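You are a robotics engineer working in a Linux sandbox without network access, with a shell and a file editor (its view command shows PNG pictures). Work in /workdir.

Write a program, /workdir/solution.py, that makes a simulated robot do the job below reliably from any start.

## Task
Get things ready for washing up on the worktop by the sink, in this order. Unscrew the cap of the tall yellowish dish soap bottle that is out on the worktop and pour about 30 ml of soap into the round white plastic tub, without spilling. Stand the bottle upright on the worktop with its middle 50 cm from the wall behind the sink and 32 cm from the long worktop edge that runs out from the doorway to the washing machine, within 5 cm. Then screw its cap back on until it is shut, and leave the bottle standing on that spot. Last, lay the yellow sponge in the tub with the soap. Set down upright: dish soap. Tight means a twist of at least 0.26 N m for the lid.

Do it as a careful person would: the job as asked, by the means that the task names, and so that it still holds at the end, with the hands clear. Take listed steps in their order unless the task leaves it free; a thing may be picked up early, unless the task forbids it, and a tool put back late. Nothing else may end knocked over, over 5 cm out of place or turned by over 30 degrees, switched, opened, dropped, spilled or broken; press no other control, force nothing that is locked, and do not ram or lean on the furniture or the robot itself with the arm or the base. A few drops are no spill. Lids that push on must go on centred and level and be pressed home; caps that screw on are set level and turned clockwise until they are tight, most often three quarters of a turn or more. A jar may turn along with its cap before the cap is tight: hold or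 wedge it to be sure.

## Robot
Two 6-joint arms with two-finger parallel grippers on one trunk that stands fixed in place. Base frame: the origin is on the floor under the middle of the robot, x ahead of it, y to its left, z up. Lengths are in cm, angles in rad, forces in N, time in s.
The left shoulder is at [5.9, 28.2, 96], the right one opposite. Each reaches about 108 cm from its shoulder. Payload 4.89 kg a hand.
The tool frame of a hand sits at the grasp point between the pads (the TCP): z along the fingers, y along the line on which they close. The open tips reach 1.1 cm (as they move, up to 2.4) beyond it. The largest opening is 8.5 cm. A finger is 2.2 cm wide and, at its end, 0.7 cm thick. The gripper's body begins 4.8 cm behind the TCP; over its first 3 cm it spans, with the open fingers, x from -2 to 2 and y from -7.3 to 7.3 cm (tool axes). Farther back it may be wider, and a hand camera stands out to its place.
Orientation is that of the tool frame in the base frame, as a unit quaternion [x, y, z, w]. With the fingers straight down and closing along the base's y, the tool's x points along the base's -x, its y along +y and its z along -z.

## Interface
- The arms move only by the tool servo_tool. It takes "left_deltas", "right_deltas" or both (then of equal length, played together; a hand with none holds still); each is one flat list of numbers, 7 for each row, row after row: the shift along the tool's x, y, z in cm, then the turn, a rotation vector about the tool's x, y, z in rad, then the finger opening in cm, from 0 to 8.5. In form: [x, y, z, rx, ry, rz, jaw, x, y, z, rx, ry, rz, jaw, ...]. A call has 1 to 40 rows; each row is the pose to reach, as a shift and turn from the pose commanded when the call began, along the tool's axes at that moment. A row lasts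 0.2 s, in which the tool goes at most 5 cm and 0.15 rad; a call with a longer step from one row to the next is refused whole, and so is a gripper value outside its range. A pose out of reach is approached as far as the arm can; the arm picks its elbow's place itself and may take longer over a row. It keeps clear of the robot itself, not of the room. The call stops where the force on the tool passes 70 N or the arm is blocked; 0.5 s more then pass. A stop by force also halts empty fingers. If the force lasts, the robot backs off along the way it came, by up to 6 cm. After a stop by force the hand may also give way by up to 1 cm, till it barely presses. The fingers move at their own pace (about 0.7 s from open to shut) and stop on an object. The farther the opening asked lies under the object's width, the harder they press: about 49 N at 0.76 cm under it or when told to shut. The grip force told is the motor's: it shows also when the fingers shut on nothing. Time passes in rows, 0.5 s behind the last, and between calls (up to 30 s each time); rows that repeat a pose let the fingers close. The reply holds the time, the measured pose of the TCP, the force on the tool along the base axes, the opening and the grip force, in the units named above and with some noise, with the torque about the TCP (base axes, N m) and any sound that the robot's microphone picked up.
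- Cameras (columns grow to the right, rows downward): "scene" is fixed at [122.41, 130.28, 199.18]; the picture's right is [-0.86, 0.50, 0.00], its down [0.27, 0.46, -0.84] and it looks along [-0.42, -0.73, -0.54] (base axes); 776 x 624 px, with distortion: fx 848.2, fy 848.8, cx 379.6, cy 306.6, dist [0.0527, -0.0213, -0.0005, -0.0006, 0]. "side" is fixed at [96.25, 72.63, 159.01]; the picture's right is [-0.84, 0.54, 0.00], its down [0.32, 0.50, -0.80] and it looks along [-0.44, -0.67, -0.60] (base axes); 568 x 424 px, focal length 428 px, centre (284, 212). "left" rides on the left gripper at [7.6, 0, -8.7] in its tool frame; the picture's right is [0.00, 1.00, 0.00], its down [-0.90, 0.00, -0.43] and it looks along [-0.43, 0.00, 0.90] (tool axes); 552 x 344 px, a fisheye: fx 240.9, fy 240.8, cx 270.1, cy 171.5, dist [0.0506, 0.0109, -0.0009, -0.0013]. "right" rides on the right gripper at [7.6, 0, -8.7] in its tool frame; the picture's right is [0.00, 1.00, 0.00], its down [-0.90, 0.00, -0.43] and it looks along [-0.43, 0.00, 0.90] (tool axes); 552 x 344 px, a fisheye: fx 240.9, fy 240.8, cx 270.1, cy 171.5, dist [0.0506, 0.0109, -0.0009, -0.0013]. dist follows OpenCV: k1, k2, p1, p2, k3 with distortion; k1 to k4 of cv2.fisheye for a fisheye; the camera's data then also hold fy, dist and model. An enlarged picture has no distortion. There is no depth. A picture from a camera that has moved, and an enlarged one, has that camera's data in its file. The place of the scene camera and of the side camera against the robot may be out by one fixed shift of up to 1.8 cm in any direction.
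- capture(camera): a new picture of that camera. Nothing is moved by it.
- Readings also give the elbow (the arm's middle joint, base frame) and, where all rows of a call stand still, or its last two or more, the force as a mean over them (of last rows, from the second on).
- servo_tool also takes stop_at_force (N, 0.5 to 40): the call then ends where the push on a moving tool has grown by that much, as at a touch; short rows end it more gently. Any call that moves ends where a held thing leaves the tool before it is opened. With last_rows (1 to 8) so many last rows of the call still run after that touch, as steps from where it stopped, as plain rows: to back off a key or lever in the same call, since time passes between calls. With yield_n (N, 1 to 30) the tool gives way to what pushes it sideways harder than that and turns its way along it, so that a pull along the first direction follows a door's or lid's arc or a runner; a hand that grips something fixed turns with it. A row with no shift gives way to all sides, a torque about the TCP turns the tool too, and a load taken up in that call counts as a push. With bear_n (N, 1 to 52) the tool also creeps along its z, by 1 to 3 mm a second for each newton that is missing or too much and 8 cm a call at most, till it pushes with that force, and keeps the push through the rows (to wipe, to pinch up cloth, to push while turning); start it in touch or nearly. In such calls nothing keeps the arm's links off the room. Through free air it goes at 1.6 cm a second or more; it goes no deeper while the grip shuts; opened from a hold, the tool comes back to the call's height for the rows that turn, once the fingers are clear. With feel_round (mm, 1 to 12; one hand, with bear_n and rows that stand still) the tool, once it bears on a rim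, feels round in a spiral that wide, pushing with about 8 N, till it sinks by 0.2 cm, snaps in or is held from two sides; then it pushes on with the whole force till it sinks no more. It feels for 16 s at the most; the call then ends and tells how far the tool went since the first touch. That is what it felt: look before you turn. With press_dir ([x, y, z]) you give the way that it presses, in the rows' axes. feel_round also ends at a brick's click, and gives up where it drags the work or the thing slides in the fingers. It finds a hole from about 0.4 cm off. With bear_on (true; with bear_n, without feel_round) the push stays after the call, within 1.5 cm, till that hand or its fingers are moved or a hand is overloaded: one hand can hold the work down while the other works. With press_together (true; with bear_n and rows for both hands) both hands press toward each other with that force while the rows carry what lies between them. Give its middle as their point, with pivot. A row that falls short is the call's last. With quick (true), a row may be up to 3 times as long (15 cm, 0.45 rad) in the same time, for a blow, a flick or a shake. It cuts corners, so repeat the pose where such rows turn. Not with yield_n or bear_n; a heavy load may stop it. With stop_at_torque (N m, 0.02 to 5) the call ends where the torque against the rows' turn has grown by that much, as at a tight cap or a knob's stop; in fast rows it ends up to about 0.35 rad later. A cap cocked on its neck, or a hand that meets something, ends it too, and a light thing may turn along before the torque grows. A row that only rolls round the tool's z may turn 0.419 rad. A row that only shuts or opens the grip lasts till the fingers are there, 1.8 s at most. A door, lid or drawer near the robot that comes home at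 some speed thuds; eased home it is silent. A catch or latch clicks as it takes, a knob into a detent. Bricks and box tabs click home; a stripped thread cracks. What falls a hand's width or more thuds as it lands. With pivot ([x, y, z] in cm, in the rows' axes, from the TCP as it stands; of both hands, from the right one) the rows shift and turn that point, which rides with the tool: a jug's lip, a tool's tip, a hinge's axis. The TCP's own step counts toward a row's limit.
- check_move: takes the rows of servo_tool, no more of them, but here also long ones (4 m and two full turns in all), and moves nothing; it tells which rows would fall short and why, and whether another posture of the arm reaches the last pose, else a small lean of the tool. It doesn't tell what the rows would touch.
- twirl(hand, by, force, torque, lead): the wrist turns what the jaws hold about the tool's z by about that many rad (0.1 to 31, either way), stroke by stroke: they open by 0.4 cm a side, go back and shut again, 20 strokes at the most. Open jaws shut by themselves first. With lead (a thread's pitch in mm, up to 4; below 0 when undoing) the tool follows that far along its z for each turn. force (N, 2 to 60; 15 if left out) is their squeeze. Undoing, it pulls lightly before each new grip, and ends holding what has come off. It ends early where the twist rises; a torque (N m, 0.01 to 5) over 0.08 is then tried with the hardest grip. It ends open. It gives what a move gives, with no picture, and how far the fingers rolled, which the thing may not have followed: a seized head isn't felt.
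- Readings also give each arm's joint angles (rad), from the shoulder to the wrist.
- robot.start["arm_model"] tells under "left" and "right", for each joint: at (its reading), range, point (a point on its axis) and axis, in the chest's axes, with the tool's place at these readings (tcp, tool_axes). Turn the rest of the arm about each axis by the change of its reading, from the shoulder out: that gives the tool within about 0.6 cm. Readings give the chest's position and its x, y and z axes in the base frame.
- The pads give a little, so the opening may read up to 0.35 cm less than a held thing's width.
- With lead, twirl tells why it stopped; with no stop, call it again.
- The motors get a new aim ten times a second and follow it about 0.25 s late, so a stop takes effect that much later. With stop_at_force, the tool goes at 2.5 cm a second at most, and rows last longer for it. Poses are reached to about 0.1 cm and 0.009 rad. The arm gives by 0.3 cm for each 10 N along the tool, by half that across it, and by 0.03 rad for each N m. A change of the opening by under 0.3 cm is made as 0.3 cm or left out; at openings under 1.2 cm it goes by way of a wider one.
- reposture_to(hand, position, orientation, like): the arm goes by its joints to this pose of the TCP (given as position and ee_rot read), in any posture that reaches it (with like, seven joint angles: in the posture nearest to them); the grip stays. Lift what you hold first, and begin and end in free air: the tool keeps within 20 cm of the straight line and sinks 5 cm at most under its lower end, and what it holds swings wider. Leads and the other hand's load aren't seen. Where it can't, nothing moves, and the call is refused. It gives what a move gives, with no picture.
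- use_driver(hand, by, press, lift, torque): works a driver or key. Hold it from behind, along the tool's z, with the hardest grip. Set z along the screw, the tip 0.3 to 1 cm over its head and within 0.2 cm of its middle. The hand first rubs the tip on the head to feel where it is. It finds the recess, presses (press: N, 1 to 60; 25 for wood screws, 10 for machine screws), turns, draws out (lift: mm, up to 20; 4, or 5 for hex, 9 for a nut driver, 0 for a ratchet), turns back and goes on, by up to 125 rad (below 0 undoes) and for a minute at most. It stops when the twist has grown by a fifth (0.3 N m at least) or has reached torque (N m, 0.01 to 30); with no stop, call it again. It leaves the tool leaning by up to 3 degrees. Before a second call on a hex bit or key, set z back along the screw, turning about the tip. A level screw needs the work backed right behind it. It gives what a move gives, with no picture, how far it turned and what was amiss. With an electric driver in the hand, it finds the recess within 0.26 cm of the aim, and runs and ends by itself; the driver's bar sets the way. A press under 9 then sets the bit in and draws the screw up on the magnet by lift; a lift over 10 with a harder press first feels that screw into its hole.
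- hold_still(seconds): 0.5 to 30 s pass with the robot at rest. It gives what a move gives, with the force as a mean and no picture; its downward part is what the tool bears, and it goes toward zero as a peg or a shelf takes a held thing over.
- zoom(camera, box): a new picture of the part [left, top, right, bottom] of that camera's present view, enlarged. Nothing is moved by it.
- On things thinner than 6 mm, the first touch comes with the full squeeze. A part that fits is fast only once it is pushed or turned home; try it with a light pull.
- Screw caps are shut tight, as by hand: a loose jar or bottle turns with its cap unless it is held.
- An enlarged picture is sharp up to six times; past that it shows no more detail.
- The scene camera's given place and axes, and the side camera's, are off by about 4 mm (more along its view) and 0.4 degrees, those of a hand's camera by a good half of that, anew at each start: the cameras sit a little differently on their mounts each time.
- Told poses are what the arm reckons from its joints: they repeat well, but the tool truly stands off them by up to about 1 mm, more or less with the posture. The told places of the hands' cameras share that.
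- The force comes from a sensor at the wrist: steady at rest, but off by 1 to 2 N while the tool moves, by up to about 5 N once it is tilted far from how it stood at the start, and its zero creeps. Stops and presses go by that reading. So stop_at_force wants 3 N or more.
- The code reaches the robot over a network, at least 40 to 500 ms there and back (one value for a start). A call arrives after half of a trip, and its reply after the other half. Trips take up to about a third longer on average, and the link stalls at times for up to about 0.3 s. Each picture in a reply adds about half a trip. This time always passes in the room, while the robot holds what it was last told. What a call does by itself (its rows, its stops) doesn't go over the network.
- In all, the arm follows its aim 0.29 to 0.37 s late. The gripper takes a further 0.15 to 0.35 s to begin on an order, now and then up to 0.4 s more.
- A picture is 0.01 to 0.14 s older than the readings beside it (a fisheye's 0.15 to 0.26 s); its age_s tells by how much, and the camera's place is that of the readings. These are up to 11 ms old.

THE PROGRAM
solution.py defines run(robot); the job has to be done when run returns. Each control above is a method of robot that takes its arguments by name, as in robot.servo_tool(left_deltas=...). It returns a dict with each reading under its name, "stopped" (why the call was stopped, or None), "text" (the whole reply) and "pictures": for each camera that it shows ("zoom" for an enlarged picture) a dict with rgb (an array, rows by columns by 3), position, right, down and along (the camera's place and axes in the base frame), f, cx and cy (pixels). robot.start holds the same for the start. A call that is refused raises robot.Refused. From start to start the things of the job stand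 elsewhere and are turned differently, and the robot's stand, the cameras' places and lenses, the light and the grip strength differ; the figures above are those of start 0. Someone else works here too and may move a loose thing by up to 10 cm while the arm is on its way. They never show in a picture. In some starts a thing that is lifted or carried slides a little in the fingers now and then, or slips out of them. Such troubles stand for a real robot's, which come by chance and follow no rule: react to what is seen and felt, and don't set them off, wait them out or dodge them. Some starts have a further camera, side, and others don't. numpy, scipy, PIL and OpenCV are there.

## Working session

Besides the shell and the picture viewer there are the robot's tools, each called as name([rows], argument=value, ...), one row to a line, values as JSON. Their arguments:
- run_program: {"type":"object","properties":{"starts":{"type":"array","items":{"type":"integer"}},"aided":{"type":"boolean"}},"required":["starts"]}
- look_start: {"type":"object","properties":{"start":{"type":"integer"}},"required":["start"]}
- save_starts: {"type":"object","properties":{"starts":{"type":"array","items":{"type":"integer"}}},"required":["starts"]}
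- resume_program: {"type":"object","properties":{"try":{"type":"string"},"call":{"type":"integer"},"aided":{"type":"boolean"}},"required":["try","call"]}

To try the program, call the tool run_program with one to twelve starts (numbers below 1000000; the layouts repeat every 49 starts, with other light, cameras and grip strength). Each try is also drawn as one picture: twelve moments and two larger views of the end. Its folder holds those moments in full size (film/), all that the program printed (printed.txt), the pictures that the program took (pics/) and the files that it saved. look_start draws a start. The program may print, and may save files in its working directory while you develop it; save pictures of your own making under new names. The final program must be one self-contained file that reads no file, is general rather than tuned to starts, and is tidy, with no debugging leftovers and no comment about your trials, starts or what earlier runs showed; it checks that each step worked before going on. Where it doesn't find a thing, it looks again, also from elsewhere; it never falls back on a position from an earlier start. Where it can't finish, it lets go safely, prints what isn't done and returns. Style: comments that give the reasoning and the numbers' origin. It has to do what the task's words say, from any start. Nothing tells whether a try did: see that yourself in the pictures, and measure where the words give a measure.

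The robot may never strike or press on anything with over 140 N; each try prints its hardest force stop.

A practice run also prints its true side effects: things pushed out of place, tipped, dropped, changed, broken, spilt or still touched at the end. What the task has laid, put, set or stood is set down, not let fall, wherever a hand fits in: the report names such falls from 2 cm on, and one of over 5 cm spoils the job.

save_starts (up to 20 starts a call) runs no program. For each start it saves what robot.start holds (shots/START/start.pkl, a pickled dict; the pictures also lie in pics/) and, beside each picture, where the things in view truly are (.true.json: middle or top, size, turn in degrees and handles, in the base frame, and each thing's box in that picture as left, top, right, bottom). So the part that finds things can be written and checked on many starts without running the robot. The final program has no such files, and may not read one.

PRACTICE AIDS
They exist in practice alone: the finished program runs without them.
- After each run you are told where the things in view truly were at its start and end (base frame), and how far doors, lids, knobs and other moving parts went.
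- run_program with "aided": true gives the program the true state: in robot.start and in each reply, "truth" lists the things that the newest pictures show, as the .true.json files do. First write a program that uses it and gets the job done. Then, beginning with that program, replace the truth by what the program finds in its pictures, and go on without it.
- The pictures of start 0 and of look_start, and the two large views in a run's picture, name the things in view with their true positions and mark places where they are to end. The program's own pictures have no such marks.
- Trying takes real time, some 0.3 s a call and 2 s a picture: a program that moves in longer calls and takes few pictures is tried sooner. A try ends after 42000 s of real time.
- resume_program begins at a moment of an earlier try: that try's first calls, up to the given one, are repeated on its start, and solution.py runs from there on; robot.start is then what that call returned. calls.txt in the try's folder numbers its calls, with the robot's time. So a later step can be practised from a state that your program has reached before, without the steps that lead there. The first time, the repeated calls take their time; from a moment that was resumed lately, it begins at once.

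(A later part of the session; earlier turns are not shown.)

```bash
cd /workdir; ls; wc -l src/*; cat src/j_sponge.py
```

```text
__pycache__
dev
pics
runs
shots
solution.py
src
start0
  176 src/a_geometry.py
   76 src/b_room.py
   42 src/c_view.py
  352 src/d_find.py
  182 src/e_hands.py
  304 src/f_job.py
  109 src/g_cap.py
  203 src/h_pour.py
  108 src/i_shut.py
  137 src/j_sponge.py
   55 src/k_end.py
 1744 total
    # ------------------------------------------------------------ the sponge

    def sponge_room(self, hand, name, azimuth, lean):
        """The least gap for the hand that takes the sponge, or that lets go of it in the tub."""
        place = self.room.things[name]
        grip = sponge_grip(place if name == "sponge" else at(place, RELEASE_Z), azimuth, lean)
        poses = [grip, backed(grip, 6), shifted(grip, 6 * UP)]
        if name == "tub":       # also high up for a look, and over its far side for pressing
            away = heading(bearing(BASE[hand.name], place))
            poses += [shifted(grip, 9 * UP), shifted(grip, 5 * UP + 3 * away)]
        return hand.clearance(poses, [name], load=(), jaw=OPEN if name == "sponge" else SPONGE_OPEN)

    def tub_options(self, hand, leans, azimuth):
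        """Options of (azimuth, lean) for the hand in the tub; leaning and turning cost."""
        around = bearing(BASE[hand.name], self.room.things["tub"]) + rad(np.arange(-90, 91, 15))
        return [(self.sponge_room(hand, "tub", other, lean),
                 2 * lean + 0.3 * abs(wrap(other - azimuth)), (other, lean))
                for lean in leans for other in around]

    def plan_sponge(self, hand):
        """The azimuth and the lean for taking the sponge by its long sides."""
        options = []
        for azimuth in self.room.turns["sponge"] + rad([0, 180]):
            for lean in SPONGE_LEANS:
                taking = self.sponge_room(hand, "sponge", azimuth, lean)
                if taking > 0:
                    options += [(min(taking, gap), cost, (azimuth, lean))
                                for gap, cost, _ in self.tub_options(hand, [lean], azimuth)]
        return best_of(options, "move the sponge")

    def hand_for_sponge(self):
        """The left hand, which is the farther from the door frame, unless it can't reach."""
        try:
            self.plan_sponge(self.left)
        except Trouble:
            self.left.rest()
            if self.right.flipped:
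                self.right.change_wrist(flipped=False)
            return self.right
        self.right.rest()
        return self.left

    def pick_sponge(self, hand):
        """Takes the sponge; returns the hand's azimuth and lean."""
        things = self.room.things
        hand.jaw = OPEN
        for _ in range(TRIES):
            self.hover("sponge", hand, lambda middle: sponge_grip(middle, *self.plan_sponge(hand)))
            middle, (azimuth, lean) = things["sponge"], self.plan_sponge(hand)
            grip = sponge_grip(middle, azimuth, lean)
            hand.travel(backed(grip, 6))
            if not hand.move(grip, step=1.0, stop_at_force=6):
                hand.grip(SPONGE_JAW)
                if hand.reading("grip_force") < 1.5:        # on its edge, it is that much narrower
                    hand.grip(SPONGE_JAW - SPONGE[1] + SPONGE[2])
                if hand.reading("grip_force") > 1.5:
                    del things["sponge"]
                    hand.holds = "sponge"
                    hand.load = as_load(hand.pose, [(middle + along * heading(azimuth), 2.7)
                                                    for along in (0, -2.5, 2.5)])
                    hand.shift(2.5 * UP, step=1.0)
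                    return azimuth, lean
                hand.grip(OPEN)
            hand.move(backed(hand.aim, 6))
        raise Trouble("the sponge could not be picked up")

    def hover_over_tub(self, hand, plan):
        """Brings the hand straight over the tub, where its camera sees past fingers and sponge."""
        def grip(tub):
            return backed(sponge_grip(at(tub, RELEASE_Z + 9), *plan()), -6)

        self.hover("tub", hand, grip)

    def put_sponge(self, hand, taken, lean):
        """Lowers the sponge into the tub, level and centred, for it only just fits."""
        def plan():
            return best_of(self.tub_options(hand, [lean], taken), "lay the sponge in the tub")

        self.hover_over_tub(hand, plan)
        (tcp, tool), tub = hand.pose, self.room.things["tub"]
        azimuth, middle = bearing(tool[:, 0], [0, 0]), tcp + tool @ hand.load[0][:3]
        middle, sag = find_held_sponge(hand.look(), middle, azimuth) or (middle, 0)
        level = turn(heading(azimuth - np.pi / 2), np.clip(sag, -0.2, 0.2))
        over = shifted(turned(hand.aim, middle, level), at(tub, TUB_RIM_Z + 2.5) - middle)
        hand.move(over, step=1.5)
        self.room.turns["sponge"] = azimuth
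        hand.lower(hand.aim[0][2] - sponge_grip(at(tub, RELEASE_Z), azimuth, lean)[0][2], force=8)
        # The rim leaves the fingers little room, and a finger that brushes the sponge rolls it.
        hand.release(SPONGE_OPEN)
        hand.shift(0.7 * UP, step=0.4)
        hand.grip(SPONGE_OPEN + 0.8)
        hand.shift(5 * UP, step=1.0)

    def settle_sponge(self, hand):
        """Presses the sponge down, whose corners catch on the tub's sloping wall; tells whether
        it then lies within the tub."""
        def plan():
            return best_of(self.tub_options(hand, SPONGE_LEANS, length), "reach into the tub")

        length = self.room.turns["sponge"]
        ends = [length, length + np.pi]
        hand.grip(PRESS_JAW)
        for _ in range(4):
            self.hover_over_tub(hand, plan)
            view, tub, (azimuth, lean) = hand.look(), self.room.things["tub"], plan()
            # Where the sponge seems to lie at the height of the rim: all within it, if it is down.
            seen = [view.on_level(patch, TUB_RIM_Z) - tub for patch in yellow_patches(view)]
            seen = [points for points in seen if np.linalg.norm(points.mean(axis=0)) < TUB_RIM]
            if not seen or len(seen[0]) < 300:
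                return False
            outside = seen[0][np.linalg.norm(seen[0], axis=1) > TUB_RIM + 0.2]
            if not ends and len(outside) < 20:
                return True
            for end in ends or [bearing([0, 0], outside.mean(axis=0))]:
                # Leaning fingers pass the rim 3 cm above their tips, and need 2.2 cm to it.
                spot, slant = 2.6 * heading(end), 3 * np.tan(lean) * heading(azimuth)
                spot = slant + (spot - slant) * min(1, 3.3 / np.linalg.norm(spot - slant))
                above = backed((tub + spot + 2.5 * UP, from_above(azimuth, lean)), 2.3)
                hand.move(above)
                hand.lower(6.0, force=8)
                hand.move(above, step=1.0)
            ends = []
        return False

    def lay_sponge(self):
        for _ in range(TRIES):
            self.search("sponge", "tub")
            hand = self.hand_for_sponge()
            try:
                self.put_sponge(hand, *self.pick_sponge(hand))
            except Slipped:             # it may have fallen into the tub or beside it
                hand.shift(3 * UP)
            settled = self.settle_sponge(hand)
            hand.rest()
            if settled:
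                return
        raise Trouble("the sponge does not stay in the tub")
```

```bash
cd /workdir; cat /tmp/edit.py; cat dev/mk.sh; cat dev/t_far2.py
```

```text
def sub(f,*pairs):
    p='/workdir/src/'+f;s=open(p).read()
    for a,b in zip(pairs[::2],pairs[1::2]):
        assert s.count(a)==1,(f,s.count(a),a)
        s=s.replace(a,b)
    open(p,'w').write(s)
cd /workdir; export OMP_NUM_THREADS=1; python3 dev/mock.py 0 40 2 $@ > /tmp/m0.txt 2>&1 & python3 dev/mock.py 1 40 2 $@ > /tmp/m1.txt 2>&1; wait; sort -n /tmp/m0.txt /tmp/m1.txt
import sys; sys.path.insert(0,'/workdir/dev')
from mock import *
from multiprocessing import Pool
def one(i):
    m,j=make(i);j.survey();R=j.room;R.things['bottle']=at(R.goal,CAP_Z);j.left.rest();h=j.left
    def best(da,dl):
        around=bearing(BASE[h.name],R.things['tub'])+rad(np.arange(-90,91,da))
        return max((round(float(j.sponge_room(h,'tub',a,rad(l))),1),l,round(np.degrees(a))) for l in range(0,51,dl) for a in around)
    a,b=best(15,10),best(5,5);c=[]
    if a[0]<2.5:
        for p in rings(R.goal,[(0,3)],8):
            R.things['bottle']=at(p,CAP_Z);c.append(best(15,10)[0])
    return a,b,i,m.o[:2],R.local(R.things['tub'])[:2],round(apart(R.things['tub'],R.goal),1),round(apart(R.things['tub'],BASE['left'])),c
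for r in sorted(Pool(2).map(one,range(40)),key=lambda r:r[0])[:14]: print(*r)
```

```bash
cd /workdir; cat src/a_geometry.py src/b_room.py src/c_view.py
```

```text
"""Gets things ready for washing up: soap and sponge into the tub, the bottle shut on its spot.

1. The worktop's corner, found in a picture, gives the bottle's spot and the fixed obstacles.
2. The right hand holds the bottle from the side, since it would turn along with its cap. The
   left hand unscrews the cap from above and lays it on the worktop.
3. The right hand pours in short dips. The wrist's force sensor creeps too much to weigh 30 ml,
   so the dose is read from the soap's level, which the hand's camera sees through the bottle.
4. The right hand stands the bottle on its spot and holds it while the left screws the cap on,
   up to a measured twist.
5. A hand lays the sponge in the tub and presses it down.

Things may be moved or slip, so each is looked at again just before it is gripped, and one that
leaves the fingers is looked for and taken anew. Ways through free air are checked against a
model of the arms and the room. Units are cm, rad and N; places are in the base frame.
"""

from contextlib import suppress

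import cv2
import numpy as np
from scipy.optimize import least_squares
from scipy.spatial.distance import cdist
from scipy.spatial.transform import Rotation

rad = np.radians
UP = np.array([0.0, 0.0, 1.0])


class Trouble(Exception):
    """A step that could not be done."""


class Slipped(Trouble):
    """The cap or the sponge has left the fingers."""


class BottleSlipped(Trouble):
    """The open bottle has left the fingers."""


# ---------------------------------------------------------------- poses
# A pose is a pair: the TCP's place and the matrix of the tool's axes.

def turn(axis, angle):
    return Rotation.from_rotvec(np.asarray(axis) * angle).as_matrix()


def heading(azimuth):
    return np.array([np.cos(azimuth), np.sin(azimuth), 0.0])


def bearing(start, end):
    return np.arctan2(end[1] - start[1], end[0] - start[0])


def wrap(angle, period=2 * np.pi):
    return (angle + period / 2) % period - period / 2


def at(place, z):
    return np.array([place[0], place[1], z])


def apart(a, b):
    return np.hypot(a[0] - b[0], a[1] - b[1])


def from_above(azimuth, lean):
    """Fingers down, leaning toward the azimuth, with the camera behind them."""
    return turn(UP, azimuth) @ turn([0, 1, 0], -lean) @ np.diag([-1.0, 1.0, -1.0])


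def from_side(azimuth, dip):
    """Fingers toward the azimuth, dipped under the level, with the camera on top."""
    return from_above(azimuth, np.pi / 2 - dip) @ np.diag([-1.0, -1.0, 1.0])


def shifted(pose, by):
    return pose[0] + by, pose[1]


def backed(pose, by):
    return shifted(pose, -by * pose[1][:, 2])


def turned(pose, centre, rotation):
    return centre + rotation @ (pose[0] - centre), rotation @ pose[1]


def line(a, b, step=3.0, swing=0.12):
    """Poses from a to b, at most step cm and swing rad apart.

    The steps at the ends are 0.4 shorter than the mean and those in the middle 0.4 longer.
    """
    spin = Rotation.from_matrix(b[1] @ a[1].T).as_rotvec()
    count = int(1.4 * max(np.linalg.norm(b[0] - a[0]) / step, np.linalg.norm(spin) / swing)) + 1
    share = np.arange(1, count + 1) / count
    share -= 0.4 * np.sin(2 * np.pi * share) / (2 * np.pi)
    axes = Rotation.from_rotvec(np.outer(share, spin)).as_matrix() @ a[1]
    return list(zip(a[0] + np.outer(share, b[0] - a[0]), axes))


def through(poses, **pace):
    return [pose for a, b in zip(poses, poses[1:]) for pose in line(a, b, **pace)]


# ---------------------------------------------------------------- the arms
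# Link lengths and joint ranges are those of robot.start["arm_model"].

BASE = {"left": np.array([6.0, 42.0, 96.0]), "right": np.array([6.0, -42.0, 96.0])}
UPPER_ARM, FOREARM, WRIST, HAND, SIDESTEP = 42.5, 39.2, 10.0, 24.2, 13.4
CAMERA = np.array([7.6, 0.0, -8.7])     # a hand's camera and its axes, in the tool's frame
CAMERA_AXES = np.array([[0.0, 1.0, 0.0], [-0.9, 0.0, -0.43], [-0.43, 0.0, 0.9]])
# Kept inside the true ranges, and off the stretched elbow and the straight wrist.
JOINT_LOW = np.array([-2.8, -1.5, 0.3, -1.0, 0.35, -2.9])
JOINT_HIGH = np.array([2.8, 1.8, 2.7, 4.6, 2.75, 2.9])


def dot(a, b):
    return np.sum(a * b, axis=-1)


def posture(hand, poses, flipped):
    """Joint angles, which poses are in reach, and the arm's joints as points.

    The three middle axes are parallel, so this has a closed form. A flipped wrist stands
    above a level hand and not under it, where it would meet the worktop.
    """
    tcp, axes = (np.array(part) for part in zip(*poses))
    inward = 1 if hand == "right" else -1
    wrist = tcp - HAND * axes[:, :, 2]
    x, y, _ = (wrist - BASE[hand]).T
    swing = np.arctan2(y, x) - inward * np.arcsin(np.minimum(SIDESTEP / np.hypot(x, y), 1))
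    ahead = np.c_[np.cos(swing), np.sin(swing), 0 * swing]
    across = np.cross(UP, ahead)
    link = np.cross(axes[:, :, 2], across) * (-1 if flipped else 1)
    link /= np.linalg.norm(link, axis=1, keepdims=True) + 1e-9
    knuckle = wrist - WRIST * link
    out, up = dot(knuckle - BASE[hand], ahead), knuckle[:, 2] - BASE[hand][2]
    bend = np.arccos(np.clip((out**2 + up**2 - UPPER_ARM**2 - FOREARM**2)
                             / (2 * UPPER_ARM * FOREARM), -1, 1))
    lift = np.arctan2(out, up) - np.arctan2(FOREARM * np.sin(bend),
                                            UPPER_ARM + FOREARM * np.cos(bend))
    mid_range = (JOINT_LOW[3] + JOINT_HIGH[3]) / 2
    nod = mid_range + wrap(lift + bend - np.arctan2(-link[:, 2], dot(link, ahead)) - mid_range)
    cock = np.arccos(np.clip(inward * dot(axes[:, :, 2], across), -1, 1))
    roll = inward * np.arctan2(dot(link, axes[:, :, 1]), -dot(link, axes[:, :, 0]))
    joints = np.c_[inward * swing, lift, bend, nod, cock, roll]
    reached = np.all((joints > JOINT_LOW) & (joints < JOINT_HIGH), axis=1)
    joints[:, 4] *= -1 if flipped else 1
    elbow = BASE[hand] + UPPER_ARM * (ahead * np.sin(lift)[:, None] + np.outer(np.cos(lift), UP))
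    step = inward * SIDESTEP * across
    chain = [BASE[hand] + step, elbow + step, elbow, knuckle - step, knuckle, wrist,
             tcp - 11.5 * axes[:, :, 2]]
    return joints, reached, chain


def arm_balls(hand, poses, flipped, jaw, load=()):
    """The arm, its gripper and a load as balls (x, y, z, radius), and what is in reach.

    The links' radii were measured in pictures of the arm. The load's balls are given in the
    tool's frame, like the gripper's, which follow the measures in the robot's description.
    """
    _, reached, chain = posture(hand, poses, flipped)
    balls = [np.c_[a + share * (b - a), np.full(len(a), radius)]
             for a, b, radius, count in zip(chain, chain[1:], (6, 6.5, 4.5, 5, 4.8, 4.3),
                                            (8, 3, 10, 4, 3, 4))
             for share in np.linspace(0, 1, count)]
    finger, knuckle = jaw / 2 + 1.3, jaw / 4 + 2.8
    tcp, axes = (np.array(part) for part in zip(*poses))
    for *place, radius in [(0, 0, -7, 3), (0, knuckle, -6.3, 2.4), (0, -knuckle, -6.3, 2.4),
                           (0, finger, -3, 1.7), (0, -finger, -3, 1.7),
                           (0, finger - 0.9, 0.7, 1.1), (0, 0.9 - finger, 0.7, 1.1),
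                           (7.6, 0, -10, 2.5), *load]:
        balls.append(np.c_[tcp + axes @ place, np.full(len(tcp), radius)])
    return np.stack(balls, axis=1), reached
# ---------------------------------------------------------------- the room and its things
# Sizes and heights were measured in pictures of the room.

WORKTOP = 90.0
# What stands there for good, as boxes in the worktop's own frame: from the long edge,
# from the wall behind the sink, and from the floor.
FIXTURES = np.array([
    [[-13, -15, 0], [300, 0.5, 300]],     # wall and door frame
    [[0, 0, 90], [300, 3, 96.5]],         # upstand
    [[3, 0, 148], [300, 32, 300]],        # wall cupboard
    [[26, 3, 90], [36.5, 15.5, 112]],     # paper roll
    [[35.5, 3, 90], [52, 21, 119]],       # roll on its holder, spray bottle
    [[52, 0, 80], [110, 62, 90.5]],       # sink
    [[36.5, 68, 90], [64, 84, 93.5]],     # juicer's foot
    [[45, 69.5, 90], [64, 82.5, 140]],    # juicer's sieve and lever
    [[29, 84.5, 90], [37, 92.5, 100]],    # glass
    [[33, 88, 90], [50, 107, 113.5]],     # coffee mill
])
GOAL = (32.0, 50.0)                       # from the task

CAP_Z, CAP_RADIUS, CAP_HEIGHT = 111.5, 1.6, 1.6    # its middle on the shut, standing bottle
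RING_Z = 110.2                                     # the red ring that stays on the neck
# Profiles, as (height over the middle, radius): the ring's outline and its hole; the cap.
RING = [[(-0.062, 1.556), (0, 1.6), (0.073, 1.6), (0.15, 1.288)], [(0.15, 1.288)]]
CAP = [[(-0.8, 1.58), (0.68, 1.58), (0.77, 1.54), (0.8, 1.46)]]
BODY = np.array([3.6, 2.15])                       # half axes of the oval body
SHOULDER_Z = 103.5                                 # from here the body narrows to the neck
BOTTLE_BALLS = [(94.5, 3.6), (99, 3.6), (103, 3.6), (107, 2.6), (110.5, 1.8)]   # height, radius
TUB_RIM_Z, TUB_RIM, TUB_FOOT = 97.0, 5.85, 5.0     # the rim's height; radii at rim and foot
SPONGE = np.array([9.8, 6.05, 3.6])
# Upright cylinders (radius, top) that hold each loose thing.
HULLS = {"bottle": [(3.7, 106.0), (2.3, 112.5)], "tub": [(6.1, TUB_RIM_Z)],
         "sponge": [(5.5, 95.0)], "cap": [(1.8, 93.2)]}


class Room:
    """Where the worktop lies, and where and how turned the loose things were last seen."""

    def __init__(self, corner, angle):
        self.corner, self.angle, self.axes = corner, angle, turn(UP, angle)
        self.goal = self.place(*GOAL)
        self.things = {}        # a thing that is being carried is not among them
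        self.turns = {}         # an azimuth for bottle and sponge, an axis for cap and tub
        self.shut = True        # whether the cap is screwed on

    def place(self, from_edge, from_wall, z=WORKTOP):
        return self.corner + self.axes @ [from_edge, from_wall, z]

    def local(self, points):
        return (points - self.corner) @ self.axes

    def in_work_area(self, points):
        """Whether the points lie over the stretch of worktop that the job is done on."""
        u, v, _ = np.moveaxis(self.local(points), -1, 0)
        return (u > -2) & (u < 58) & (v > 2) & (v < 110)

    def fixture_gaps(self, points):
        local = self.local(points)[:, None]
        outside = np.maximum(FIXTURES[:, 0] - local, local - FIXTURES[:, 1]).clip(0)
        return np.linalg.norm(outside, axis=2).min(axis=1)

    def clearance(self, balls, skip=()):
        """Least gap in cm between these balls and the room, bar the things to skip."""
        balls = balls.reshape(-1, 4)
        centres, radii = balls[:, :3], balls[:, 3]
        gaps = [self.fixture_gaps(centres),
                np.hypot(centres[:, 0] + 1, centres[:, 1]) - 5]        # the robot's mast
        for name, place in self.things.items():
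            for radius, top in HULLS[name] if name not in skip else ():
                sideways = np.linalg.norm(centres[:, :2] - place[:2], axis=1) - radius
                gaps.append(np.hypot(sideways.clip(0), (centres[:, 2] - top).clip(0)))
        # Hands work close over the worktop, so it counts only where it is all but touched.
        u, _, z = self.local(centres).T
        over = np.hypot(u.clip(None, 0), (z - WORKTOP).clip(0)) - 0.8
        gaps.append(np.where(over < radii, over, np.inf))
        return np.min(gaps - radii)
# ---------------------------------------------------------------- pictures

class View:
    """A picture with its camera: points to pixels, pixels to rays."""

    def __init__(self, picture):
        self.rgb = cv2.GaussianBlur(picture["rgb"].astype(np.float32), (0, 0), 0.7) + 1
        self.eye = np.array(picture["position"], float)
        self.axes = np.array([picture[k] for k in ("right", "down", "along")], float)
        self.focal = np.array([picture["f"], picture.get("fy", picture["f"])])
        self.centre = np.array([picture["cx"], picture["cy"]])
        self.size = np.array(self.rgb.shape[1::-1])
        # One table for all lenses: the angle off the axis against the radius in the picture.
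        self.angles = np.linspace(0, 1.5, 1500)
        if picture.get("model") == "fisheye":
            self.radii = self.angles * np.polyval([*picture["dist"][::-1], 1], self.angles**2)
        else:
            self.radii = np.tan(self.angles)
            k1, k2 = picture.get("dist", (0, 0))[:2]
            inner = np.minimum(self.radii, 0.7)**2      # no picture reaches farther out
            self.radii *= 1 + k1 * inner + k2 * inner**2

    def pixels(self, points):
        local = (np.asarray(points) - self.eye) @ self.axes.T
        off = np.linalg.norm(local[..., :2], axis=-1, keepdims=True) + 1e-9
        radius = np.interp(np.arctan2(off, local[..., 2:]), self.angles, self.radii)
        return self.centre + self.focal * local[..., :2] * radius / off

    def on_level(self, pixels, z):
        """Where the rays through these pixels meet the level z."""
        flat = (np.asarray(pixels, float) - self.centre) / self.focal
        radius = np.linalg.norm(flat, axis=-1, keepdims=True) + 1e-9
        angle = np.interp(radius, self.radii, self.angles)
        rays = np.concatenate([flat / radius * np.sin(angle), np.cos(angle)], axis=-1) @ self.axes
        return self.eye + rays * (z - self.eye[2]) / np.minimum(rays[..., 2:], -1e-3)

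    def sample(self, image, pixels):
        """The image's values at these pixels; not-a-number outside the picture."""
        grid = np.asarray(pixels, np.float32).reshape(-1, pixels.shape[-2], 2)
        values = cv2.remap(image.astype(np.float32), grid, None, cv2.INTER_LINEAR,
                           borderValue=(np.nan,) * 4)
        return values.reshape(pixels.shape[:-1] + image.shape[2:])
```

```bash
cd /workdir; cat src/d_find.py
```

```text
# ---------------------------------------------------------------- finding things
# Colours are judged by ratios, since brightness and cast differ between cameras. Each limit
# on a colour, a score or a misfit lies between the thing's own values and its look-alikes'.

def find_corner(view):
    """Where the long edge meets the wall, and the edge's turn; None if not seen.

    In a map from above, the wood is framed by two dark lines: the edge's strip, 0.8 cm wide
    and the longest such line, and the upstand on the wall, 1.9 cm thick.
    """
    cell = 0.25
    u, v = np.meshgrid(np.arange(20, 85, cell), np.arange(-85, 50, cell))   # the arms' reach

    def steps(angle):
        grid = np.stack([u, v, np.full_like(u, WORKTOP)], axis=-1) @ turn(UP, angle).T
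        rgb = np.nan_to_num(view.sample(view.rgb, view.pixels(grid)), nan=1)
        light, wood = np.log(rgb[..., 0]), rgb[..., 0] > 1.15 * rgb[..., 2]
        return grid, *(np.tanh(np.roll(light, -2, axis) - np.roll(light, 2, axis))
                       * np.roll(wood, -2, axis) * (np.roll(light, 2, axis) > 2)
                       for axis in (1, 0))

    angle = max(rad(np.arange(-15, 15.1, 0.5)), key=lambda a: steps(a)[1].mean(axis=0).max())
    grid, along_edge, along_wall = steps(angle)
    column = along_edge.mean(axis=0).argmax()
    upstand = np.median(along_wall[:, column + 2:column + 22], axis=1)
    row = upstand.argmax()
    if min(upstand[row], np.median(along_edge[row:row + 160, column])) < 0.25:
        return None
    return at(grid[row, column] - turn(UP, angle) @ [0.8, 1.9, 0], 0), angle


def rings(middle, levels, count=72):
    """Points on level circles, each (height over the middle, radius), round the middle."""
    around = np.linspace(0, 2 * np.pi, count, endpoint=False)
    circle = np.c_[np.cos(around), np.sin(around), 0 * around]
    return np.vstack([middle + height * UP + radius * circle for height, radius in levels])


def patches(mask, least=25, most=8):
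    """The pixels of the mask's largest patches."""
    count, labels, stats, _ = cv2.connectedComponentsWithStats(mask.astype(np.uint8))
    areas = stats[:, cv2.CC_STAT_AREA]
    order = sorted(range(1, count), key=lambda k: -areas[k])[:most]
    return [np.argwhere(labels == k)[:, ::-1] for k in order if areas[k] >= least]


def red_patches(view):
    """Cap and ring, also under glare; oranges, pink cloth and wood differ in green and blue."""
    red, green, blue = np.moveaxis(view.rgb, -1, 0)
    return patches((red - green - 1.7 * np.abs(green - blue) > 0.28 * red) & (red > 40))


def is_yellow(rgb):
    """The sponge holds far less blue than wood or soap do, and more green than an orange."""
    red, green, blue = np.moveaxis(rgb, -1, 0)
    return (blue < 0.31 * red) & (green > 0.7 * red) & (red > 0.95 * green) & (red > 40)


def yellow_patches(view):
    return patches(is_yellow(view.rgb))


def fit_outline(view, patch, shape, guess):
    """The numbers for which shape's points fill the patch, and the misfit in cm.

    Outlines are compared by how far they reach in 36 directions; a few of them may be off
    where something stands in front.
    """
    ways = rings(np.zeros(3), [(0, 1)], 36)[:, :2].T
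    reach = (patch @ ways).max(axis=0)

    def misfit(numbers):
        points = shape(numbers)
        return (((view.pixels(points) @ ways).max(axis=0) - reach)
                * np.linalg.norm(points.mean(axis=0) - view.eye) / view.focal[0])

    rough = least_squares(misfit, guess, loss="soft_l1", f_scale=0.2)
    fine = least_squares(misfit, rough.x, loss="cauchy", f_scale=0.08)
    return fine.x, np.percentile(np.abs(fine.fun), 70)


def best_fit(view, room, candidates, z, shape, guesses):
    """The numbers and the misfit of the best fit among the patches over the worktop."""
    fits = []
    for patch in candidates:
        middle = view.on_level(patch.mean(axis=0), z)
        if room.in_work_area(middle):
            fits += [fit_outline(view, patch, shape, [*middle[:2], *more]) for more in guesses]
    return min(fits, key=lambda fit: fit[1], default=(None, np.inf))


def bare_ring(place):
    return rings(at(place, RING_Z), [(0, CAP_RADIUS)])


def capped_ring(place):
    ends = [(CAP_HEIGHT / 2, CAP_RADIUS), (-CAP_HEIGHT / 2, CAP_RADIUS)]
    return np.vstack([rings(at(place, CAP_Z), ends), bare_ring(place)])


def find_bottle(view, room):
    """The cap's place on the standing bottle and the bottle's turn, or None."""
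    shapes = [capped_ring] if room.shut else [capped_ring, bare_ring]
    place, misfit = min((best_fit(view, room, red_patches(view), CAP_Z, shape, [()])
                         for shape in shapes), key=lambda fit: fit[1])
    return (at(place, CAP_Z), find_bottle_turn(view, place)) if misfit < 0.55 else None


def flat_cap(place):
    return rings(at(place, WORKTOP + CAP_HEIGHT / 2), CAP[0])


def rolling_cap(numbers):
    on_its_side = turn(UP, numbers[2]) @ turn([0, 1, 0], np.pi / 2)
    return at(numbers, WORKTOP + CAP_RADIUS) + rings(np.zeros(3), CAP[0]) @ on_its_side.T


def hollowness(view, middle, axis):
    """How much darker an end of the cap is inside than on its brim: the open one by 0.4 or
    more, the closed one by 0.2 at most, under a shadow."""
    ahead = Rotation.align_vectors([axis], [UP])[0].as_matrix()
    circles = [middle + rings(np.zeros(3), [(CAP_HEIGHT / 2, radius)]) @ ahead.T
               for radius in (1.1, 1.38, 1.48)]
    inside, *brim = (view.sample(view.rgb[..., 0], view.pixels(circle)) for circle in circles)
    return 1 - np.nanmedian(inside / np.maximum(*brim))


def find_cap(view, room):
    """The middle of the cap on the worktop and the direction of its closed end, or None."""
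    def fit(shape, guesses):
        # The camera's place may be out by about 1 cm along its view. That changes the cap's
        # size in the picture as much as its lie does, so a last number makes up for it.
        def seen(numbers):
            points = shape(numbers)
            ray = points.mean(axis=0) - view.eye
            return points + 1.3 * np.tanh(numbers[-1]) * ray / np.linalg.norm(ray)

        return best_fit(view, room, red_patches(view), WORKTOP + 1, seen, guesses)

    flat, flat_misfit = fit(flat_cap, [(0,)])
    side, side_misfit = fit(rolling_cap, [(0, 0), (1, 0), (2, 0)])
    # A shaded fold of the pink cloth is as red, so the fit has to be good to about a pixel.
    if min(flat_misfit, side_misfit) > 0.1 + 35 / view.focal[0]:
        return None
    if flat_misfit < 1.3 * side_misfit:
        middle, axis = at(flat, WORKTOP + CAP_HEIGHT / 2), UP
    else:
        middle, axis = at(side, WORKTOP + CAP_RADIUS), heading(side[2])
    facing = axis @ (view.eye - middle) / np.linalg.norm(view.eye - middle)
    if abs(facing) < 0.45:      # neither end shows well, so what was seen before stands
        return middle, axis if axis @ room.turns.get("cap", UP) >= 0 else -axis
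    axis = axis * np.sign(facing)
    return middle, -axis if hollowness(view, middle, axis) > 0.3 else axis


def contrast(view, colour, pixels, across):
    """How much the colour changes from one side of each pixel to the other."""
    step = view.sample(colour, pixels + across) - view.sample(colour, pixels - across)
    return np.nan_to_num(np.linalg.norm(step, axis=-1))


def find_bottle_turn(view, place):
    """The azimuth of the bottle's long axis: that whose outline runs along changes of colour."""
    colour = np.log(view.rgb)
    colour = np.dstack([4 * (colour[..., 0] - colour[..., 1]), colour[..., 2]])
    oval = rings(np.zeros(3), [(0, 1)]) * [*BODY, 0]
    scale = view.focal[0] / np.linalg.norm(at(place, 97) - view.eye)
    # The body may stand up to 0.16 cm off the place that the cap gave.
    nudges = rings(np.zeros(3), [(0, 0), (0, 0.08), (0, 0.16)], 8)[7:, None, :2] * scale

    def score(azimuth):
        ring = oval @ turn(UP, azimuth).T
        corners = view.pixels(np.vstack([ring + at(place, z) for z in (WORKTOP, SHOULDER_Z)]))
        hull = cv2.convexHull(corners.astype(np.float32))[:, 0]
        hull = np.vstack([hull, hull[0]])
        run = np.r_[0, np.cumsum(np.linalg.norm(np.diff(hull, axis=0), axis=1))]
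        edge = np.stack([np.interp(np.linspace(0, run[-1], 200), run, c) for c in hull.T], axis=1)
        normal = np.gradient(edge, axis=0)[:, ::-1] * [1, -1]
        normal *= 0.1 * scale / np.linalg.norm(normal, axis=1, keepdims=True)
        return np.tanh(contrast(view, colour, edge + nudges, normal) / 0.5).mean(axis=1).max()

    return max(rad(np.arange(0, 180, 2)), key=score)


def tub_scores(view, places, band):
    """How well a tub at each place is borne out: white just inside its outline, and bluer
    there than just outside. The grey of the grippers is too dark to pass for white."""
    out = rings(np.zeros(3), [(0, 1)], 48)
    rim = places[:, None] * [1, 1, 0] + TUB_RIM * out + TUB_RIM_Z * UP
    slope = (TUB_RIM - TUB_FOOT) / (TUB_RIM_Z - WORKTOP)
    facing = dot(out - slope * UP, view.eye - rim)[..., None] > 0
    edge = rim + facing * (slope * out + UP) * (WORKTOP - TUB_RIM_Z)
    inner, outer = (view.sample(view.rgb, view.pixels(edge + by * out)) for by in (-band, band))
    red, green, blue = np.moveaxis(np.log(inner / outer), -1, 0)
    white = (np.clip((inner.min(axis=-1) / inner.max(axis=-1) - 0.6) / 0.15, 0, 1)
             * np.clip((green + 0.6) / 0.3, 0, 1))
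    step = np.tanh(4 * np.maximum(blue - red, blue * (inner[..., 2] > 60)))
    seen = np.isfinite(step) & (outer.max(axis=-1) > 12) & ~is_yellow(inner) & ~is_yellow(outer)
    return np.where(seen, white * step, 0).sum(axis=1) / np.maximum(seen.sum(axis=1), 30)


def find_tub(view, room):
    """The middle of the tub's rim and its axis, or None.

    Other things match half its outline at most. Where the tub was last seen, less will do,
    since the hand and its load may hide the rest.
    """
    places = np.array([room.place(u, v, TUB_RIM_Z) for u in range(0, 56) for v in range(8, 100)])
    places = places[room.fixture_gaps(places) > 3]
    rough = tub_scores(view, places, 0.9)
    guesses = [room.things["tub"]] if "tub" in room.things else []
    for _ in range(3):
        guesses.append(places[rough.argmax()])
        rough[np.linalg.norm(places - guesses[-1], axis=1) < 4] = -1
    grid = np.array([[x, y, 0] for x in range(-4, 5) for y in range(-4, 5)])
    fits = []
    for best in guesses:
        for band, cell in ((0.5, 0.3), (0.3, 0.1)):
            scores = tub_scores(view, best + cell * grid, band)
            best = best + cell * grid[scores.argmax()]
        known = "tub" in room.things and apart(best, room.things["tub"]) < 1.5
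        fits.append((scores.max() + 0.15 * known, best))
    score, best = max(fits, key=lambda fit: fit[0])
    return (best, UP) if score > 0.58 else None


def sponge_points(middle, axes, size=SPONGE):
    """The sponge as a block whose upright edges are rounded by 0.7 cm."""
    corners = np.array([[x, y, z] for x in (-1, 1) for y in (-1, 1) for z in (-1, 1)])
    points = [rings(corner * (size / 2 - [0.7, 0.7, 0]), [(0, 0.7)], 12) for corner in corners]
    return middle + np.vstack(points) @ axes.T


def find_sponge(view, room):
    """The sponge's middle and the azimuth of its length, or None.

    Its height is fitted too, as it may lie on the folded cloth or on the worktop. A sponge
    that has fallen onto its long edge is told as a flat one with the same top.
    """
    guesses, fits = [(93.0, rad(azimuth)) for azimuth in (0, 60, 120)], []
    for size, doubt in ((SPONGE, 1), (SPONGE[[0, 2, 1]], 2)):
        found, misfit = best_fit(
            view, room, yellow_patches(view), 93.0,
            lambda numbers: sponge_points(numbers[:3], turn(UP, numbers[3]), size), guesses)
        if misfit < 0.45 and 89 < found[2] < 99:
            fits.append((doubt * misfit, found[:3] + (size[2] - SPONGE[2]) / 2 * UP, found[3]))
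    return min(fits, key=lambda fit: fit[0])[1:] if fits else None


def find_held_sponge(view, expected, azimuth):
    """The middle of the sponge in the fingers and how far its far end hangs down, or None."""
    def shape(numbers):
        return sponge_points(numbers[:3], turn(UP, azimuth) @ turn([0, 1, 0], numbers[3]))

    for patch in yellow_patches(view)[:1]:
        found, misfit = fit_outline(view, patch, shape, [*expected, 0])
        if misfit < 0.25:
            return found[:3], found[3]
    return None


def leaning(numbers):
    """The axes of a round part; its five numbers are its middle and its lean."""
    return Rotation.from_rotvec([*numbers[3:], 0]).as_matrix()


def round_part(numbers, profile):
    return numbers[:3] + rings(np.zeros(3), profile, 120) @ leaning(numbers).T


def outline(view, profile, numbers):
    """48 points on a round part's outline, and the directions across it in the picture."""
    points = round_part(numbers, profile)
    pixels = view.pixels(points)
    # Stretched so that the outline's flat stretches get their share of directions.
    stretch = np.linalg.inv(np.linalg.cholesky(np.cov(pixels.T)))
    ways = rings(np.zeros(3), [(0, 1)], 48)[:, :2] @ stretch
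    ways /= np.linalg.norm(ways, axis=1, keepdims=True)
    return points[(pixels @ ways.T).argmax(axis=0)], ways


def fit_edges(view, colour, profiles, numbers):
    """Draws the outlines of a round part onto the nearest edges, in ever smaller steps.

    Returns how strong the edges under them are, from 0 to 1, and the part's numbers.
    """
    for reach in (16, 8, 5, 3, 2):      # pixels
        offsets, edges = np.linspace(-reach, reach, 41), []
        for profile in profiles:
            points, ways = outline(view, profile, numbers)
            pixels = view.pixels(points)
            step = contrast(view, colour, pixels[:, None] + offsets[:, None] * ways[:, None],
                            1.5 * ways[:, None]) * np.exp(-(offsets / reach)**2 / 2)
            far = dot(pixels, ways) + offsets[step.argmax(axis=1)]
            edges.append((profile, ways, far, np.tanh(step.max(axis=1))))

        def misfit(numbers):
            return np.concatenate([
                weight * ((view.pixels(round_part(numbers, profile)) @ ways.T).max(axis=0) - far)
                for profile, ways, far, weight in edges])

        numbers = least_squares(misfit, numbers, loss="cauchy").x
    return np.mean([weight for *_, weight in edges]), numbers


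def find_round(view, profiles, expected):
    """The middle and the axes of the ring or the cap, nearly upright near this place; or None.

    A window's glare can turn their red to grey, so the fit begins both at the red patch and
    where the outline meets most edges.
    """
    def box(pixels):
        return np.r_[pixels.min(axis=0), pixels.max(axis=0)]

    red, green, blue = np.moveaxis(view.rgb, -1, 0)
    redness = (red - green - np.maximum(green - blue, 0)) / (red + 15)
    colour = np.dstack([view.rgb / 50, 5 * redness])
    points, ways = outline(view, profiles[0], np.r_[expected, 0, 0])
    shifts = np.mgrid[-0.8:0.81:0.08, -0.8:0.81:0.08, -1.2:1.21:0.3].reshape(3, -1).T @ view.axes
    scores = np.tanh(contrast(view, colour, view.pixels(points + shifts[:, None]), 5 * ways))
    places = [expected, expected + shifts[scores.mean(axis=1).argmax()]]
    wanted = box(view.pixels(points))
    for patch in sorted(red_patches(view), key=lambda patch: np.abs(box(patch) - wanted).sum())[:1]:
        places.append(fit_outline(view, patch, lambda xyz: rings(xyz, profiles[0]), expected)[0])
    fits = [fit_edges(view, colour, profiles, np.r_[place, lean * view.axes[0, :2]])
            for place in places for lean in rad([-4, 0, 4])]
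    strength, numbers = max(fits, key=lambda fit: fit[0] - 0.3 * np.linalg.norm(fit[1][3:]))
    return (numbers[:3], leaning(numbers)) if strength > 0.72 else None


def find_soap(view, ring, axis):
    """How far under the ring the soap stands in the bottle, or None.

    From above, its surface is a dark oval; the oval's far half is sought. The dark band of
    the label looks much the same, but only to one side of the middle.
    """
    light = cv2.GaussianBlur(np.log(view.rgb).mean(axis=-1), (0, 0), 1.5)
    depths, around = np.arange(6.5, 17, 0.02), rad(np.linspace(-70, 70, 80))
    arc = np.c_[np.cos(around), np.sin(around), 0 * around] * [*(BODY - 0.1), 0]
    scores = []
    for yaw in rad(np.arange(-20, 21)) + bearing([0, 0], view.axes[2]):
        pixels = view.pixels(ring - depths[:, None, None] * axis + arc @ turn(UP, yaw).T)
        out = np.gradient(pixels, axis=1)[..., ::-1] * [-1, 1]
        out *= 3 / np.linalg.norm(out, axis=-1, keepdims=True)
        step = np.nan_to_num(view.sample(light, pixels + out) - view.sample(light, pixels - out))
        halves = np.tanh(step / 0.08).reshape(len(depths), 2, -1).mean(axis=2)
        scores.append((halves.min(axis=1) + halves.mean(axis=1)) / 2)
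    scores = np.max(scores, axis=0)
    return depths[scores.argmax()] if scores.max() > 0.5 else None


FINDERS = {"bottle": find_bottle, "cap": find_cap, "tub": find_tub, "sponge": find_sponge}
```

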